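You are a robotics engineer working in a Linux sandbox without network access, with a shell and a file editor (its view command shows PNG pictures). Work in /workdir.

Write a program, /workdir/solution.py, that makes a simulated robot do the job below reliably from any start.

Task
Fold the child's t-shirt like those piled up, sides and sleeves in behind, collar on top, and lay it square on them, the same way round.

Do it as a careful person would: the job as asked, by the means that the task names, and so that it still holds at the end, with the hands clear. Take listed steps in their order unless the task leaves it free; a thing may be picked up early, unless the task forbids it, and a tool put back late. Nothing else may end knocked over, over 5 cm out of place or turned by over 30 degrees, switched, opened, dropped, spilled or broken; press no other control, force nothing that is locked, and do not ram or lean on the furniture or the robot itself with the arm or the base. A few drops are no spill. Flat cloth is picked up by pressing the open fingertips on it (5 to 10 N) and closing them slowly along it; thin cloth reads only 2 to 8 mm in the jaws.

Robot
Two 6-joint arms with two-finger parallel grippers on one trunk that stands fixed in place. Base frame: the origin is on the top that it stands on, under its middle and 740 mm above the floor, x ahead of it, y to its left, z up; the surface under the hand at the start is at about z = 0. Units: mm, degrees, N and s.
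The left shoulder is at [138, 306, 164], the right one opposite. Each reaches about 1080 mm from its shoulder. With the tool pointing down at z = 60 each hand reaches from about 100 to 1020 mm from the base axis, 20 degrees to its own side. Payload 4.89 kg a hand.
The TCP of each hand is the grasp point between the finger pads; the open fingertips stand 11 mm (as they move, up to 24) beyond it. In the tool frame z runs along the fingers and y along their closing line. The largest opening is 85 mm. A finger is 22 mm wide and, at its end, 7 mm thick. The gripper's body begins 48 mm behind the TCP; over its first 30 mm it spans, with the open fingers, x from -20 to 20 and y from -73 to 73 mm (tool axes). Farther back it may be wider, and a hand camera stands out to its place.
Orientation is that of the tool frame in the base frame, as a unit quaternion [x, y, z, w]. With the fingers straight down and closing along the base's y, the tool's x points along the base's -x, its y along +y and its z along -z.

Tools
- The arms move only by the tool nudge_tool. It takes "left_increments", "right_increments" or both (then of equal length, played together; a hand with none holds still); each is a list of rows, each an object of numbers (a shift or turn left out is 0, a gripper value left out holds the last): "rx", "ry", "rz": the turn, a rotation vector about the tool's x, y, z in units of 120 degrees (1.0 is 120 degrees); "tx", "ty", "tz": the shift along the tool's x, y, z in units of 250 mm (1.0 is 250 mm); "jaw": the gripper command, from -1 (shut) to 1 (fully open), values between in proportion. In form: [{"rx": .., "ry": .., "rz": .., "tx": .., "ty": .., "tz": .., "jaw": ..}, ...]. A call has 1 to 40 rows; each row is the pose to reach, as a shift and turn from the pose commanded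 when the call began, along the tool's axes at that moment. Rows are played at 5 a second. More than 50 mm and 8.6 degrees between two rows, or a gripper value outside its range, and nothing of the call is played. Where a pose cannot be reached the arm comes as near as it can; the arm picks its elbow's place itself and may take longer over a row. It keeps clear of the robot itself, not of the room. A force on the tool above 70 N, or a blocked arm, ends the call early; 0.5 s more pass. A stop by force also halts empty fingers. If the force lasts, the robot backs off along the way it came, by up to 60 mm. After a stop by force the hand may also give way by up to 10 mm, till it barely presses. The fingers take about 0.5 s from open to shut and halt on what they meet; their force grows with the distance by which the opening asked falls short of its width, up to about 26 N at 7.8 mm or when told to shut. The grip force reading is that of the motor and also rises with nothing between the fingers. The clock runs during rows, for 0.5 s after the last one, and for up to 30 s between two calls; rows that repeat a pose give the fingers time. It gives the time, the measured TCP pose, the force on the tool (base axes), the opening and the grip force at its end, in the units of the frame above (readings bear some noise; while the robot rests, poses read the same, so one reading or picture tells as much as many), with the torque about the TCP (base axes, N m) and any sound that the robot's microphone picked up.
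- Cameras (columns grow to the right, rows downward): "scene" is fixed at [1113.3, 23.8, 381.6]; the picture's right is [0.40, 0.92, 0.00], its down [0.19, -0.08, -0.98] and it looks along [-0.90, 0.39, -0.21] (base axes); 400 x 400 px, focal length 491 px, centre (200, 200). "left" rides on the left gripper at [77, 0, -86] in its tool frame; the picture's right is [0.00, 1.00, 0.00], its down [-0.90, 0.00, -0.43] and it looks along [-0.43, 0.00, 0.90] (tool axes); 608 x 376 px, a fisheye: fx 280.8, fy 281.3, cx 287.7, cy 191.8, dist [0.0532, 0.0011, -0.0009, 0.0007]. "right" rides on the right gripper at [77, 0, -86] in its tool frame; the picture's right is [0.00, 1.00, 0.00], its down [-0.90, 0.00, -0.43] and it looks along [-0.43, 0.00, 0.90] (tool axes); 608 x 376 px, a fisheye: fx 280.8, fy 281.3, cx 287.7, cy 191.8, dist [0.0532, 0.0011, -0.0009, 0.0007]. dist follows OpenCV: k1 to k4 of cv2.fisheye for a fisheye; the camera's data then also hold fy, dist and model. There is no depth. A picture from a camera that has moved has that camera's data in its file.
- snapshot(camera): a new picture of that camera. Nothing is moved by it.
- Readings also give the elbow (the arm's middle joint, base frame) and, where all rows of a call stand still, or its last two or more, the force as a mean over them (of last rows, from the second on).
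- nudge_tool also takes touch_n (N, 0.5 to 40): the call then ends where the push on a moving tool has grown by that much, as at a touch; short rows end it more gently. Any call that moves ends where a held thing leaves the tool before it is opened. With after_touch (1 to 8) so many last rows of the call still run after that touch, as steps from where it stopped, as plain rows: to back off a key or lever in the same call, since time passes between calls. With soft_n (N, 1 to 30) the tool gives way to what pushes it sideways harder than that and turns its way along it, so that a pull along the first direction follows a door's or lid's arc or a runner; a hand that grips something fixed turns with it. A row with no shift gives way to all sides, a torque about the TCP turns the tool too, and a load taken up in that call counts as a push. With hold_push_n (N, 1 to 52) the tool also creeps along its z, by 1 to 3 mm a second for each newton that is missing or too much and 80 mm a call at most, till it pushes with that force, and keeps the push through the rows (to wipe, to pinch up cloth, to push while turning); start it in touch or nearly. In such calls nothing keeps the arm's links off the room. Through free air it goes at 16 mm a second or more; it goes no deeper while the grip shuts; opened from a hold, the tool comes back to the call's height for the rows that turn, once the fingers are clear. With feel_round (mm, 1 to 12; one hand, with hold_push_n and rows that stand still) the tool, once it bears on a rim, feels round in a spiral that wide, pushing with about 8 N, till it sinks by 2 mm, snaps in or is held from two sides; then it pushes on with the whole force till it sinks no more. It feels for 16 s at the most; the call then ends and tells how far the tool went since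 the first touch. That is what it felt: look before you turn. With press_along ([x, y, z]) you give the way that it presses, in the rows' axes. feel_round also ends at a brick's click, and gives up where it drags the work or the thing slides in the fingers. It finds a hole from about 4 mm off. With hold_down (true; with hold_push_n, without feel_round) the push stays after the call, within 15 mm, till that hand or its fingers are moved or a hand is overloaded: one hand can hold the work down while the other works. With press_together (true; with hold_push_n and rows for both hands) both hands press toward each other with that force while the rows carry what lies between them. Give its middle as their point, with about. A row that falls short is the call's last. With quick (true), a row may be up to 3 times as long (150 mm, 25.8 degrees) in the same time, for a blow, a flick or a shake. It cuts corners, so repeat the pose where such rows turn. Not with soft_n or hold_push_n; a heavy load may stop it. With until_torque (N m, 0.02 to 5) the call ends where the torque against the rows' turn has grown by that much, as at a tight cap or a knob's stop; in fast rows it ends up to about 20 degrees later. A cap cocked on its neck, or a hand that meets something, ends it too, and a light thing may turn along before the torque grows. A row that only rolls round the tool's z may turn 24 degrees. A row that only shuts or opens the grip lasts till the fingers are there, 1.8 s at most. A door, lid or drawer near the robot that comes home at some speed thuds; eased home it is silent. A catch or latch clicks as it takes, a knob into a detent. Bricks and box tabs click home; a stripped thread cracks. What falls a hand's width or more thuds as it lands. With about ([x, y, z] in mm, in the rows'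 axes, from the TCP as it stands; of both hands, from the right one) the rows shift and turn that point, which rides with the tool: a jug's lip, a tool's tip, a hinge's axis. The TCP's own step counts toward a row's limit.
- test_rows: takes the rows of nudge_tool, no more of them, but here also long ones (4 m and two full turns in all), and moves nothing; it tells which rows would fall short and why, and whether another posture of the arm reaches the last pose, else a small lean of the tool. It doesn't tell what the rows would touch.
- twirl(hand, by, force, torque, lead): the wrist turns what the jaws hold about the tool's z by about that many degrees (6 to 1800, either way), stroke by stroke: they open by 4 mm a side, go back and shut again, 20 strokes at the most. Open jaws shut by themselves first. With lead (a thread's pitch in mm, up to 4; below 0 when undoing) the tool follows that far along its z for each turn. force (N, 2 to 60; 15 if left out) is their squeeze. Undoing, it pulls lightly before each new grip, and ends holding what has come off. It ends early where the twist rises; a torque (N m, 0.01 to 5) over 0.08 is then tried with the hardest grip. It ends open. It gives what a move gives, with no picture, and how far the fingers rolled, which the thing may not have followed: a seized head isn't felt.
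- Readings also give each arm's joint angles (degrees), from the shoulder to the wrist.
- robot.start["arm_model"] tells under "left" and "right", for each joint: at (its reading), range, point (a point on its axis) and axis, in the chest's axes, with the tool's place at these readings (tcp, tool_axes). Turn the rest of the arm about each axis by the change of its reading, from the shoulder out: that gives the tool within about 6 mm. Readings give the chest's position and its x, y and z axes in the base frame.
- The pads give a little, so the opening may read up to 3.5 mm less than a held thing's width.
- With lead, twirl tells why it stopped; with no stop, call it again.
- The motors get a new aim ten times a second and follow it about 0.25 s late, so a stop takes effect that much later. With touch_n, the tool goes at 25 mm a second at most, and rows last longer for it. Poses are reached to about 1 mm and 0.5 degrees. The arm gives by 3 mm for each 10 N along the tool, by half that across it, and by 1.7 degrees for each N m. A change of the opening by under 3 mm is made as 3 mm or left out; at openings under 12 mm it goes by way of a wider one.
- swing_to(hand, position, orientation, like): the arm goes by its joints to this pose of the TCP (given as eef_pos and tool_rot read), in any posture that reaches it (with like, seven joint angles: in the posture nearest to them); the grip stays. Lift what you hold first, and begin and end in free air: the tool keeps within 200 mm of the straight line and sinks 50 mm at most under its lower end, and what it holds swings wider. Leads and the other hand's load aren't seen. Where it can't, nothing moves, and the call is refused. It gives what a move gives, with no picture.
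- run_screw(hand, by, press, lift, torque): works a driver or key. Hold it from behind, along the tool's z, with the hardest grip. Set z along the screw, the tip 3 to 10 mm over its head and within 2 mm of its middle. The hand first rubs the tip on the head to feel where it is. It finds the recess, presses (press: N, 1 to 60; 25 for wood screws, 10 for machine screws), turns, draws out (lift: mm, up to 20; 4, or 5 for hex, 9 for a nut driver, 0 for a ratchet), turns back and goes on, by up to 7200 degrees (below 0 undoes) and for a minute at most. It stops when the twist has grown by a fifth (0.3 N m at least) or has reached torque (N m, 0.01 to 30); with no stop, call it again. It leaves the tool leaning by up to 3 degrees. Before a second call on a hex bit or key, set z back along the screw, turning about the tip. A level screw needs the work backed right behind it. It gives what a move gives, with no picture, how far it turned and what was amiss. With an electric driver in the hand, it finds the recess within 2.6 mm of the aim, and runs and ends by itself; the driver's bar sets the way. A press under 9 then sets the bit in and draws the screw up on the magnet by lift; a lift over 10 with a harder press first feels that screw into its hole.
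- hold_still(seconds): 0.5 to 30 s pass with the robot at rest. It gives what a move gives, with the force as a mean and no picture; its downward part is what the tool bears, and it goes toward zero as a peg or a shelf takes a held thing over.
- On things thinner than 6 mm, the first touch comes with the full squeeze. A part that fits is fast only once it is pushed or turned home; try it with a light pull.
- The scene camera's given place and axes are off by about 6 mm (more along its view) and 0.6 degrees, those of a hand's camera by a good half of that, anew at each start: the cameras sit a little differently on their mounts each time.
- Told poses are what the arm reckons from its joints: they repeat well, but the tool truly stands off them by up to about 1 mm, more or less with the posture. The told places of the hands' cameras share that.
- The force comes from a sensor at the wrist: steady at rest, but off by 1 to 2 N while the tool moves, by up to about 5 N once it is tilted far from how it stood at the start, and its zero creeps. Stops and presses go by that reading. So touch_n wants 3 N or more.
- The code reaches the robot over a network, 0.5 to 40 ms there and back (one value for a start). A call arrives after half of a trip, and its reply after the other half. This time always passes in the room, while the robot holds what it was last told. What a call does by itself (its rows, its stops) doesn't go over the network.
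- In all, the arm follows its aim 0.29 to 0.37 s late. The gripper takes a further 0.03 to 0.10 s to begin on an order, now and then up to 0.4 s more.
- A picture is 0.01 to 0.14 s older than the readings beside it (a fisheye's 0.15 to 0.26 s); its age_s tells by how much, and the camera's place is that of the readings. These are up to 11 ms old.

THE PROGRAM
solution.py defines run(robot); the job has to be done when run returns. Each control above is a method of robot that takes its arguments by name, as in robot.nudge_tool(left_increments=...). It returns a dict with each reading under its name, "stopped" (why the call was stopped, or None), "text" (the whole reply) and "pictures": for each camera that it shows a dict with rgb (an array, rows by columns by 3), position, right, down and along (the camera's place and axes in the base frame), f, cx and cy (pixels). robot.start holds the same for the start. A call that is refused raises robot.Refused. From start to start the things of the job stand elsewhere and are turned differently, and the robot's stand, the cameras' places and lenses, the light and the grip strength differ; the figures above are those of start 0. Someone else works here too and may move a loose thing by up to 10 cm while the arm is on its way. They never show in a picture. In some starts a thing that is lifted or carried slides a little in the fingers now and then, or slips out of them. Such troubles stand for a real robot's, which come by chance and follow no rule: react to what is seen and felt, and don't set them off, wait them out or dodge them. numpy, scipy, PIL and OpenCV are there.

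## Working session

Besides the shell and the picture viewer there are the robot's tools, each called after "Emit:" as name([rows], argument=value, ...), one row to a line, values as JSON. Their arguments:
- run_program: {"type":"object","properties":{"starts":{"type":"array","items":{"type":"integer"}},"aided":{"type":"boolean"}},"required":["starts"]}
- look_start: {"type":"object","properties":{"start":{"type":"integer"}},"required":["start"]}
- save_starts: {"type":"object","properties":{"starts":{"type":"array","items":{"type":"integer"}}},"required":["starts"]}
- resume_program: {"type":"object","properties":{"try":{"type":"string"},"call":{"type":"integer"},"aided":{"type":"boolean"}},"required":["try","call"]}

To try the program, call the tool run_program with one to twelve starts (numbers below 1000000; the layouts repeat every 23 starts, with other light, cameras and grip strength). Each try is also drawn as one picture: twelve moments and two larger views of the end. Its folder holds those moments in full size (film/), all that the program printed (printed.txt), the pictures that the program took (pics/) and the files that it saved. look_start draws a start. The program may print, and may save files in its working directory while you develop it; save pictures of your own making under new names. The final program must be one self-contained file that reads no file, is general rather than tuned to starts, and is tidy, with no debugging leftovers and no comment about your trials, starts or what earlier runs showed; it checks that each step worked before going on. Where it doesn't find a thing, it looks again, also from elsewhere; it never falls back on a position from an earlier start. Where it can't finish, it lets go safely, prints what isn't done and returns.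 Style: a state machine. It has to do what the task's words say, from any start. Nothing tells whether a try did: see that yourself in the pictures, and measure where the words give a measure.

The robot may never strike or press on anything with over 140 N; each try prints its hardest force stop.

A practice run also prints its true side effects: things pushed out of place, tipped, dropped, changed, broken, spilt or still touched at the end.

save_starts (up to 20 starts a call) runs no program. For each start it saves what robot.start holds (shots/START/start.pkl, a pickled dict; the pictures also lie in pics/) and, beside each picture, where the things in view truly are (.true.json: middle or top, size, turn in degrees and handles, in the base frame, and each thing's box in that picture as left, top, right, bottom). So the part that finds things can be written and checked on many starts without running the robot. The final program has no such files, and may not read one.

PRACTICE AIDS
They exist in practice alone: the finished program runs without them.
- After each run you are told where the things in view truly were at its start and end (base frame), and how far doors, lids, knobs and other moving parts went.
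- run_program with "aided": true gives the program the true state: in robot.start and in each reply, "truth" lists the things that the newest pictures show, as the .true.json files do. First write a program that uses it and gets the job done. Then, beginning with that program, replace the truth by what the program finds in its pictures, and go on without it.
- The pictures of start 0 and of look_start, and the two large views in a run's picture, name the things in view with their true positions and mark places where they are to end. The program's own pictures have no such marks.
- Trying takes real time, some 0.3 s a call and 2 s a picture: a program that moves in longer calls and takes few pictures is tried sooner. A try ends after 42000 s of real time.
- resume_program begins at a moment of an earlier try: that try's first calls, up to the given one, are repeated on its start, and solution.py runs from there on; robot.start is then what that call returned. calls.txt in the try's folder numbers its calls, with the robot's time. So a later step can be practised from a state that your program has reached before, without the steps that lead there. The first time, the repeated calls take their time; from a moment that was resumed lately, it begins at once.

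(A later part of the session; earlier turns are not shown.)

```bash
cd /workdir; cat src/80*
```

```text
# ---------------------------------------------------------------- the job

WAIST_LINE = 181.0
MOST_MOVES, MOST_STEPS = 45, 220


class Job:
    """The state machine: each state does one step and returns the next state."""

    def __init__(self, robot):
        self.hands = Hands(robot)
        self.table, self.pile, self.where = [], None, WORK_CENTRE
        self.sight = self.kite = self.tips = self.hem = self.cuffs = self.sheet = self.box = None
        self.tucked, self.halved = [], False
        self.ends, self.history = [], []
        self.failures = collections.Counter()
        self.state, self.missing = self.survey, "the shirt is not folded and on the pile"

    def run(self):
        for _ in range(MOST_STEPS):
            try:
                self.state = self.state()
            except Setback as setback:
                print("%s: %s" % (self.state.__name__, setback))
                self.failures[self.state.__name__] += 3 if isinstance(setback, NoRoom) else 1
                self.state = self.recover
            if self.state is None:
                break
        print("not done: " + self.missing if self.missing else "done: the shirt lies folded on the pile")

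    # ------------------------------------------------------------ looking

    def look(self, place, height, attempt=0):
        """A picture from above a place; each further attempt is from elsewhere."""
        views = []
        for yaw, back in itertools.product((0, -40, 40, -90, 90), (15, 90)):
            for hand in sorted(HANDS, key=lambda h: length(place - SHOULDER[h][:2])):
                goals = {OTHER[hand]: parked(OTHER[hand]),
                         hand: pose(place - back * towards(yaw), height, yaw, 10 * towards(yaw))}
                if len(views) <= attempt and room(goals, OPEN) > ROOMY:
                    views.append((hand, goals))
        if not views:
            raise Setback("no hand can look at the place")
        hand, goals = views[attempt % len(views)]
        self.hands.travel(goals, {hand: OPEN})
        return self.hands.picture(hand)

    def follow_pile(self, picture, least_shift):
        """Take the pile's place from a picture if that shows it well; returns whether it does."""
        for frame, match in find_piles(Sight(picture, self.pile.origin, 260, PILE_TOP - 5)):
            shift = length(frame.origin - self.pile.origin)
            if match > 0.7 and shift < 140:
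                if shift >= least_shift:
                    self.pile = frame
                return True
        return False

    def pile_mask(self, sight):
        box = self.pile.place(mirrored([PILE_SIZE / [2, -2] + [6, -4], PILE_SIZE / 2 + [6, 2]]))
        corners = sight.behind(np.vstack([at_height(box, 0.0), at_height(box, PILE_TOP)]))
        return sight.plan.fill(cv2.convexHull(corners.astype(np.float32))[:, 0])

    def shirt_in(self, picture, centre, half, z=5.0):
        """What a picture shows of the shirt alone, or None."""
        sight = Sight(picture, centre, half, z)
        on_table = table_margin(self.table, sight.plan.points) > -60
        parts = patches(opened(sight.cloth & on_table & ~self.pile_mask(sight), 1), 1000)
        if not parts:
            return None
        sight.keep(parts[0])
        return sight

    def see_shirt(self):
        """Look until the whole shirt is in view from nearly straight above."""
        attempt = 0
        for _ in range(7):
            picture = self.look(self.where, 480, attempt)
            self.follow_pile(picture, 15)
            sight = self.shirt_in(picture, self.where, 420)
            if sight:
                rim = sight.plan.outline(sight.cloth)
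                centre = (rim.min(0) + rim.max(0)) / 2
                shift, self.where = length(centre - self.where), centre
                if shift < 110 and np.mean(~sight.shows(rim)) <= 0.01 + 0.03 * attempt:
                    return sight
            if not sight or shift < 50:
                attempt += 1
        return None

    def survey(self):
        """Find the table's edges, the pile and the shirt."""
        hands = self.hands
        pictures = []
        for yaw in (0, 45, -30):
            goals = {h: pose((330, 230 * SIDE[h]), 520, yaw * SIDE[h], 8 * towards(yaw * SIDE[h])) for h in HANDS}
            if not pictures and hands.reading is hands.robot.start:
                widths = {h: hands.width(h) for h in HANDS}
                pictures += [Picture(hands.reading["pictures"][h], h, hands.aim, widths) for h in HANDS]
            hands.travel(goals, dict.fromkeys(HANDS, OPEN))
            pictures += [hands.picture(h) for h in HANDS]
            piles = [pile for p in pictures for pile in find_piles(Sight(p, (450, 0), 800, PILE_TOP - 5))]
            if piles:
                self.pile = max(piles, key=lambda pile: pile[1])[0]
                self.table = find_table(pictures, np.array([SHOULDER[h][:2] for h in HANDS] + [self.pile.origin]))
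                sights = [s for s in (self.shirt_in(p, (450, 0), 800, 30.0) for p in pictures[-2:]) if s]
                if sights:
                    sight = max(sights, key=lambda s: s.cloth.sum())
                    self.where = sight.plan.points[sight.cloth].mean(0)
                    return self.examine
        self.missing = "the pile or the shirt was not found"
        return None

    def examine(self):
        """Look at the shirt and choose the most advanced step that it is ready for."""
        if len(self.history) >= MOST_MOVES:
            return None
        self.sight = self.see_shirt()
        if self.sight is None:
            return self.survey
        self.kite = next(iter(self.sight.kites()), None)
        for step in itertools.chain(self.folding_steps(), self.spreading_steps()):
            if self.failures[step.__name__] < 3 and self.history[-2:] != [step.__name__] * 2:
                return step
        return self.draw_out

    def folding_steps(self):
        if self.kite and self.halved:
            self.box = Box(self.sight, self.kite)
            if self.box.is_neat():
                yield from (self.stack, self.turn_packet)
        elif self.kite:
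            self.sheet = Sheet(self.sight, self.kite, self.tucked)
            if self.sheet.is_smooth():
                yield self.tuck_side if len(self.tucked) < 2 else self.fold_in_half

    def spreading_steps(self):
        sight, self.tucked, self.halved = self.sight, [], False
        self.tips = find_tips(sight)
        self.hem = find_hem(sight, self.tips, self.kite)
        frame = Frame(self.kite.place(-SHIRT_KITE), self.kite.collar) if self.kite else self.hem
        self.cuffs = frame and find_cuffs(sight, frame)
        if self.hem and self.kite:
            yield self.spread_by_hem
        if self.cuffs:
            yield self.spread_by_cuffs
        if self.hem:
            yield self.spread_by_hem
        if len(self.ends) == 1:
            yield self.spread_by_ends
        if len(self.ends) == 2:
            yield self.spread_by_corner

    # ------------------------------------------------------------ taking hold and laying down

    def take(self, move, height=None, least=THINNEST):
        """Pinch the cloth for a move, if it still lies as it was seen."""
        height = TUNE["z"] if height is None else height
        self.hands.hover(move.carries)
        hand, carry = next(iter(move.carries.items()))
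        near = Sight(self.hands.picture(hand), carry.grip.place, 180, self.sight.z)
        rim = self.sight.plan.outline(self.sight.cloth)
        rim = rim[(length(rim - carry.grip.place) < 80) & near.shows(rim)]
        self.miss = np.percentile(abs(near.depth_at(rim)), 70) if len(rim) > 10 else 0
        if self.miss > 20:
            self.ends = []
            raise Setback("the shirt is no longer where it was seen")
        self.hands.pinch(move.carries, height - 0.7 * self.failures[self.state.__name__])
        self.hands.check_grips(move.carries, least)
        self.ends = []
        self.history.append(self.state.__name__)

    def lay(self, move, first, shift, middle):
        """Go through the last key poses of a move and let go; the cloth's middle is so far from the hands."""
        self.where = move.frame.place((0, middle))
        self.hands.follow(move.carries, first, shift=shift)
        self.ends = [self.hands.aim[hand][:2] for hand in move.carries]
        self.hands.let_go(move.carries)
        self.failures.clear()
        self.hands.way_back = {hand: carry.keys[-2] for hand, carry in move.carries.items()}

    def ground(self):
        return Ground(self.table, self.pile)

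    def body(self):
        return self.sight.plan.points[self.sight.cloth].mean(0)

    # ------------------------------------------------------------ spreading the shirt out

    def draw_out(self):
        """Take a corner in one hand and lay the shirt down in a line from it."""
        tip = self.tips[self.failures["draw_out"] // 2 % len(self.tips)]
        move = plan_drawing_out(self.ground(), Grip.at_tip(tip))
        self.take(move)
        self.hands.follow(move.carries, 1, -1)
        self.lay(move, -1, 40, 190)
        return self.examine

    def spread(self, tips, span, shape, flips, sequel=None):
        """Take two tips, draw the cloth taut between them in the air and lay it down as a sheet."""
        move = plan_spreading(self.ground(), [Grip.at_tip(tip) for tip in tips], self.body(), span, shape, flips, sequel)
        self.take(move)
        self.hands.follow(move.carries, 1, -2)
        left, right = (move.carries[hand] for hand in HANDS)
        across = unit(left.keys[-1, :2] - right.keys[-1, :2])
        for carry in (left, right):
            carry.keys[-2, 2] = carry.keys[-3, 2]
        if self.hands.follow(move.carries, -2, -1, shift=10, touch_n=3):
            spare = span - length(self.hands.aim["left"][:2] - self.hands.aim["right"][:2]) + 8
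            left.keys[-2:, :2] -= across * spare / 2
            right.keys[-2:, :2] += across * spare / 2
        for carry in (left, right):
            carry.keys[-2, 2] -= 30
        self.lay(move, -2, 35, (shape[:, 1].min() + shape[:, 1].max()) / 2)
        return self.examine

    def spread_by_ends(self):
        """Take the end that the shirt was drawn out by, and the end farthest from it."""
        held = farthest_tip(self.sight, self.ends[0], 80, unit(self.ends[0] - self.body()))
        if held is None:
            return self.draw_out
        far = max(self.tips, key=lambda tip: length(tip.place - held.place) - 5 * tip.flaw)
        span = max(length(far.place - held.place) - 20, 400)
        return self.spread([held, far], span, mirrored([(span / 2 + 15, -25), (100, 260)]), {False: 0, True: 0})

    def spread_by_corner(self):
        """Take a corner that has come to lie open, and the farther of the ends that were held last."""
        first, second = self.ends
        free = [tip for tip in self.tips if abs(left_of(unit(second - first)) @ (tip.place - first)) > 110]
        if not free:
            return self.draw_out
        if length(free[0].place - first) < length(free[0].place - second):
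            first, second = second, first
        held = farthest_tip(self.sight, first, 80, unit(first - second))
        if held is None:
            return self.draw_out
        self.cuffs = [held, free[0]]
        return self.spread_by_cuffs()

    def spread_by_cuffs(self):
        """Take both sleeves and let the body fall open below them; turn it over unless its front is up."""
        span = length(self.cuffs[0].place - self.cuffs[1].place)
        shape = mirrored([(50, -70), (span / 2, -15), (span / 2 - 30, 60), (140, 80), (140, 300)])
        turn_over = self.kite is None
        return self.spread(self.cuffs, span, shape, {turn_over: 0, not turn_over: -40})

    def spread_by_hem(self):
        """Take both corners of the hem and lay the shirt out flat, where the arms have room to fold it."""
        tips = []
        for side in (-1, 1):
            way = self.hem.place(unit([side, -1])) - self.hem.origin
            tips.append(farthest_tip(self.sight, self.hem.place(side * HEM_CORNER), 70, way))
            tips[-1].outward = way
        face_down = self.kite is None and self.hem.own(self.sight.plan.points[self.sight.cloth])[:, 1].max() > 325

        def sequel(frame):
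            shirt = Frame(frame.place((0, -27)), frame.collar)
            waist = Frame(shirt.place((0, WAIST_LINE)), shirt.collar)
            halving = either_way(*Packet(waist, 2 * FOLD_LINE, PILE_SIZE[1], RIDGE).carries(waist, 0.0))
            return 0.7 * (sum(trouble(plan_tucking, shirt, side) for side in (-1, 1)) + trouble(best_move, halving))

        return self.spread(tips, length(tips[0].place - tips[1].place) - 25, SHIRT - [0, 27], {face_down: 0}, sequel)

    # ------------------------------------------------------------ folding

    def tuck_side(self):
        """Fold one side and its sleeve in behind."""
        side = -self.tucked[0] if self.tucked else 1
        move = plan_tucking(self.sheet.frame, side)
        self.take(move, least=2.2)
        self.hands.follow(move.carries, 1, 2, shift=30)
        self.lay(move, 2, 25, 190)
        self.tucked.append(side)
        return self.examine

    def carry(self, packet, move, height):
        self.take(move, height, 4.0)
        self.hands.follow(move.carries, 1, -1, shift=35)
        self.lay(move, -1, 25, packet.size / 2)
        self.halved, self.ends = True, []

    def fold_in_half(self):
        """Lift the strip by its waist and lay it down with the hem half below."""
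        strip = Box(self.sight, self.kite)
        line = strip.length - (SHIRT[:, 1].max() - WAIST_LINE)
        packet = Packet(Frame(strip.frame.place((0, line)), strip.frame.collar), strip.width, strip.length - line, RIDGE)
        self.carry(packet, plan_readying(self.ground(), packet, self.pile), TUNE["zh"])
        return self.examine

    def turn_packet(self):
        """Lay the folded shirt down afresh, so that the arms have room to take it to the pile."""
        packet = Packet(self.box.frame, self.box.width, self.box.length, FOLD_BITE)
        self.carry(packet, plan_readying(self.ground(), packet, self.pile), TUNE["zs"])
        return self.examine

    def stack(self):
        """Measure the pile from above and lay the folded shirt on it."""
        if not any(self.follow_pile(self.look(self.pile.origin, 330, attempt), 0) for attempt in range(3)):
            return self.survey
        packet = Packet(self.box.frame, self.box.width, self.box.length, FOLD_BITE)
        self.carry(packet, plan_stacking(packet, self.pile), TUNE["zs"])
        return self.check

    def check(self):
        self.look(self.pile.origin, 330)
        self.hands.travel({h: parked(h) for h in HANDS})
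        self.missing = None
        return None

    # ------------------------------------------------------------ after a setback

    def recover(self):
        """Put down whatever the hands still hold, without dropping it."""
        hands = self.hands
        holding = [h for h in HANDS if hands.holds(h) and hands.aim[h][2] > 90]
        opening = [h for h in HANDS if h not in holding[:1] and (hands.shut[h] or hands.aim[h][2] < 90)]
        if opening:
            self.where = np.mean([hands.aim[h][:2] for h in opening], 0)
            hands.play({h: hands.aim[h] + np.outer([1, 2, 3, 25, 50], [0, 0, 1, 0, 0, 0]) for h in opening},
                       dict.fromkeys(opening, PINCH_WIDTH))
        if holding:
            hand, now = holding[0], hands.aim[holding[0]]
            hands.travel({OTHER[hand]: parked(OTHER[hand])})
            move = plan_drawing_out(self.ground(), Grip(now[:2], towards(now[3] + 90)), [hand])
            move.carries[hand].keys[1, 2] = max(now[2], 400)
            hands.follow(move.carries, 1, -1)
            self.lay(move, -1, 40, 190)
        return self.examine


def run(robot):
    Job(robot).run()
```

```bash
cd /workdir; cat dev/hooks.py dev/b2.py dev/mock.py
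```

```text
# ================================================================ development hooks
import os, pickle, time, traceback
T0 = time.time()
LOG = []; STATE = ['']
def dlog(*a):
    with open("dev.txt", "a") as f: print(*a, file=f)
def start_no(): return int(os.getcwd().split("start")[-1].split("_")[0])
def tee(truth):
    for t in truth or []:
        if t["name"] == "small t-shirt": return t
class Spy:
    def __init__(s, robot):
        s.r = robot; s.start = robot.start; s.Refused = robot.Refused; s.n = 0; s.last = robot.start; s.truth = robot.start.get("truth")
    def __getattr__(s, name):
        def f(**kw):
            r = getattr(s.r, name)(**kw); s.n += 1
            if name == "snapshot":
                s.truth = r.get("truth"); t = tee(s.truth)
                LOG.append(dict(call=s.n, hand=kw["camera"], data=dict(r["pictures"][kw["camera"]]), truth=s.truth, reading={k: v for k, v in s.last.items() if k not in ("pictures", "arm_model", "text")}))
                dlog(s.n, "snap#%d" % (len(LOG) - 1), kw["camera"], t and (t["own_corners"], t["neck"], t["lies_open"], t["top_z"]))
                LOG[-1]["state"] = STATE[0]; f_ = open("log.pkl", "ab"); pickle.dump(LOG[-1], f_); f_.close(); LOG[-1] = None
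            elif name == "test_rows": pass
            else:
                s.last = r
                rows = max([len(v) for k, v in kw.items() if k.endswith("increments")] + [0])
                dlog(s.n, "t=%.1f real=%.0f rows=%d" % (r["clock"], time.time() - T0, rows), *["|%s %s w%.1f g%.0f F%s" % (h[0], [round(v) for v in r[h + "_eef_pos"]], r[h + "_width"], r[h + "_grip_force"], r[h + "_contact_force"]) for h in HANDS], (r["stopped"] or "")[:90])
            return r
        return f

STATES = "survey examine draw_out spread_by_ends spread_by_corner spread_by_cuffs spread_by_hem tuck_side fold_in_half turn_packet stack check lift_off recover".split()
def dev_run(robot, limit=220, peek=(), setup=None):
    import functools
    robot = Spy(robot); J = Job(robot); trail = []
    for name in STATES:
        if not hasattr(J, name): continue
        def wrapped(f, name):
            @functools.wraps(f)
            def w():
                if robot.last["clock"] > limit and name not in ("examine", "check", "stack"): trail.append("TIMEOUT"); return None
                STATE[0] = name; dlog("== " + name); t0 = time.process_time()
                if name != "examine": trail.append(name.replace("spread_by_", "").replace("_side", ""))
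                try: r = f()
                except Setback as e: dlog("SETBACK", e); raise
                if name == "survey": dlog("pile", J.pile and (J.pile.origin.round(), round(J.pile.collar)), [(round(heading(n)), o) for n, o in J.table], J.where)
                dlog("cpu %.1f" % (time.process_time() - t0))
                return r
            return w
        setattr(J, name, wrapped(getattr(J, name), name))
    J.state = J.survey
    take0, lay0 = J.take, J.lay
    def take(move, *a, **k):
        dlog("move", round(move.merit), move.frame.origin.round(), round(move.frame.collar), {h: (c.grip.place.round().tolist(), c.keys[0, 3:].round().tolist(), c.keys[-1].round().tolist(), c.stroke) for h, c in move.carries.items()})
        try: take0(move, *a, **k)
        finally: dlog("miss", getattr(J, "miss", None))
    def lay(move, *a, **k):
        if STATE[0] in peek: robot.snapshot(camera="scene")
        lay0(move, *a, **k)
    J.take, J.lay = take, lay
    for cls in (Sheet, Box):
        def init(s, *a, f=cls.__init__):
            f(s, *a); dlog(type(s).__name__, {k: np.round(v, 0).tolist() if k != "frame" else (v.origin.round().tolist(), round(v.collar, 1)) for k, v in vars(s).items() if k != "sleeves_out"}, getattr(s, "sleeves_out", ""))
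        cls.__init__ = init
    if setup: setup(J)
    try: J.run()
    except Exception: dlog(traceback.format_exc()); print(traceback.format_exc()[-400:])
    robot.snapshot(camera="scene")
    print(" ".join(trail), "t=%.0f" % robot.last["clock"])

def run(robot):
    dev_run(robot, 250, ("tuck_side", "fold_in_half", "stack"))
import sys,glob,os,json,pickle,time
sys.path.insert(0,'/workdir/dev')
from v import *
class Mock:
    class Refused(Exception): pass
    def __init__(s,n):
        d=pickle.load(open(f'/workdir/shots/{n}/start.pkl','rb')); e=shot(n,'left')
        s.T={h:(np.array(d[h+'_eef_pos'],float),Rotation.from_quat(d[h+'_tool_rot'])) for h in HANDS}; s.w=dict.fromkeys(HANDS,85.); s.t=0; s.minroom=99
        p=[t for t in e['truth'] if t['name'].startswith('folded')]
        s.pile=Frame(p[0]['centre'][:2],p[0]['yaw']+90) if p else Frame((696,309),126)
        P=[pic(shot(n,h)) for h in HANDS]; s.table=find_table(P,np.array([(60,420),(60,-420),s.pile.origin]))
        if n in (11,13): s.table=[(towards(45),468),(towards(-45),476)]
        if n==2: s.table=[(towards(45),860),(towards(-45),476)]
        c=np.array(tee(e['truth'])['centre'][:2]); k=np.array(tee(e['truth'])['own_corners'][3][:2]); F=Frame(c,heading(k-c))
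        s.poly=F.place([(0,115),(70,45),(100,-20),(60,-90),(-40,-100),(-100,-30),(-70,45)]); s.kite=None
        s.cam=d['pictures']['left']; s.start=s.read(); s.start['pictures']={h:s.shot(h) for h in HANDS}
    def read(s,stop=None):
        r=dict(clock=s.t,stopped=stop,text='')
        for h in HANDS: r.update({h+'_eef_pos':s.T[h][0].tolist(),h+'_tool_rot':s.T[h][1].as_quat().tolist(),h+'_width':s.w[h] or 5.,h+'_grip_force':0,h+'_contact_force':[0,0,0]})
        return r
    def nudge_tool(s,**k):
        n=0; paths={}
        for h in HANDS:
            rows=k.get(h+'_increments')
            if not rows: continue
            assert len(rows)<=40; n=len(rows); p0,r0=s.T[h]; paths[h]=[]
            for row in rows:
                p=p0+r0.apply([250*row.get(a,0) for a in('tx','ty','tz')]); r=r0*Rotation.from_rotvec([120*row.get(a,0) for a in('rx','ry','rz')],degrees=True)
                if length(p-s.T[h][0])>50 or np.degrees((r*s.T[h][1].inv()).magnitude())>8.6: raise s.Refused('step %s %s'%(length(p-s.T[h][0]),np.degrees((r*s.T[h][1].inv()).magnitude())))
                s.T[h]=p,r
                if 'jaw' in row: assert -1<=row['jaw']<=1; s.w[h]=(row['jaw']+1)*42.5
        s.t+=n*.2+.5; return s.read()
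    def shot(s,h):
        p,r=s.T[h]; pos=p+r.apply([77,0,-86]); A=r.apply([[0,1,0],[-.9025,0,-.4307],[-.4307,0,.9025]]); c=s.cam
        v,u=np.mgrid[:376,:608]; xy=np.stack([(u-c['cx'])/c['f'],(v-c['cy'])/c['fy']],-1); td=length(xy)+1e-9; th=td.copy()
        for _ in range(5): th=td/np.polyval([*c['dist'][::-1],1],th**2)
        ray=np.concatenate([xy/td[...,None]*np.sin(th)[...,None],np.cos(th)[...,None]],-1)@A
        def hit(z): return pos[:2]+ray[...,:2]*((z-pos[2])/np.minimum(ray[...,2],-1e-3))[...,None]
        im=np.where((table_margin(s.table,hit(0))>0)[...,None],[150,135,105],[210,190,160]).astype(float); pl=Plan((400,0),900,1.5)
        def paint(P,z,col): im[pl.sample(pl.fill(P),hit(z))>.5]=col
        def kite(F,z): paint(F.place([(0,33),(-30,3),(0,-35)]),z,(215,175,60)); paint(F.place([(0,33),(30,3),(0,-35)]),z,(195,85,70))
        paint(s.poly,4,(50,110,150))
        if s.kite: kite(s.kite,4)
        paint(s.pile.place(PILE_OUTLINE),36,(50,110,150)); kite(Frame(s.pile.place(PILE_KITE),s.pile.collar),36)
        return dict(c,rgb=im.astype(np.uint8),position=pos,right=A[0],down=A[1],along=A[2])
    def snapshot(s,camera): return dict(s.read(),pictures={camera:s.shot(camera)})
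def trial(n,facedown=False,verbose=False):
    import functools
    R=Mock(n); J=Job(R); log=[]; cur=[None]; lay0=J.lay; play0=J.hands.play
    def play(rows,*a,**k):
        full={h:rows[h] if h in rows else np.repeat(J.hands.aim[h][None],len(next(iter(rows.values()))),0) for h in HANDS}
        m=room(full)
        if m<5: log.append('ROOM%.0f'%m+':'+sys._getframe(2).f_code.co_name+'/'+sys._getframe(3).f_code.co_name)
        return play0(rows,*a,**k)
    J.hands.play=play; side=[]; up=[not facedown]
    def flipped(move):
        l,r=move.carries['left'],move.carries['right']
        return bool((left_of(l.grip.place-r.grip.place)@(J.body()-l.grip.place)>0)!=(left_of(l.keys[-1,:2]-r.keys[-1,:2])@towards(move.frame.collar)>0))
    def lay(move,*a):
        lay0(move,*a); F=move.frame; st=cur[0]; log.append('(%d,%d,%d m%d l%d)'%(*F.origin,F.collar,move.merit,max(length(c.keys[:,4:]).max() for c in move.carries.values()))); R.kite=None; print(st,log[-1],file=sys.stderr) if verbose else 0
        if st in('draw_out','turn_about'): R.poly=F.place([(0,-38),(60,60),(90,300),(30,420),(-40,330),(-80,200)])
        elif st=='spread_by_ends':
            sg=-1 if facedown else 1
            G=Frame(F.place((sg*-108,-90)),F.collar+sg*-50); P=np.vstack([SHIRT[:14]])*[sg,1]
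            a,b=P[0],P[12]; G0=Frame((a+b)/2,heading(b-a)+90); Q=G0.own(P); Q[:,1]*=np.sign(Q[:,1].mean()); R.poly=F.place(Q[:13]-[0,15])
        elif st in('spread_by_corner','spread_by_cuffs'):
            G=Frame(F.place((0,280)),F.collar+180); R.poly=G.place(np.minimum(SHIRT,[999,335])); up[0]^=flipped(move)
            if up[0]: R.kite=Frame(G.place(SHIRT_KITE),G.collar)
        elif st=='spread_by_hem' or st.startswith('tuck'):
            if st=='spread_by_hem': side.clear(); J.G=Frame(F.place((0,-27)),F.collar)
            else: side.append(int(np.sign(J.G.own(J.ends[0])[0])))
            r,l=(np.array(TUCKED_HALF if s in side else SHIRT_HALF,float) for s in(1,-1))
            R.poly=J.G.place(np.vstack([r,l[::-1]*[-1,1]]))
            if st=='spread_by_hem': up[0]^=flipped(move)
            if up[0]: R.kite=Frame(J.G.place(SHIRT_KITE),J.G.collar)
        elif st in('fold_in_half','turn_packet','stack'):
            G=Frame(F.place((0,-WAIST_LINE)),F.collar); R.poly=G.place(np.maximum(mirrored(TUCKED_HALF),[-999,WAIST_LINE])); R.kite=Frame(G.place(SHIRT_KITE),G.collar)
    J.lay=lay
    for name in 'survey examine draw_out spread_by_ends spread_by_corner spread_by_cuffs spread_by_hem tuck_side fold_in_half turn_packet stack check recover turn_about'.split():
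        def wr(f,name):
          @functools.wraps(f)
          def w():
            cur[0]=name; t0=time.time()
            if name!='examine': log.append(name.replace('spread_by_','').replace('_side',''))
            if len(log)>36: return None
            r=f(); dt=time.time()-t0
            if dt>6: log.append('%.0fs'%dt)
            return r
          return w
        if hasattr(J,name): setattr(J,name,wr(getattr(J,name),name))
    J.state=J.survey
    J.run(); print(n,'t=%.0f'%R.t,' '.join(log),flush=True)
if __name__=='__main__':
    for a in sys.argv[1:]: trial(int(a.rstrip('d')),a.endswith('d'))
```

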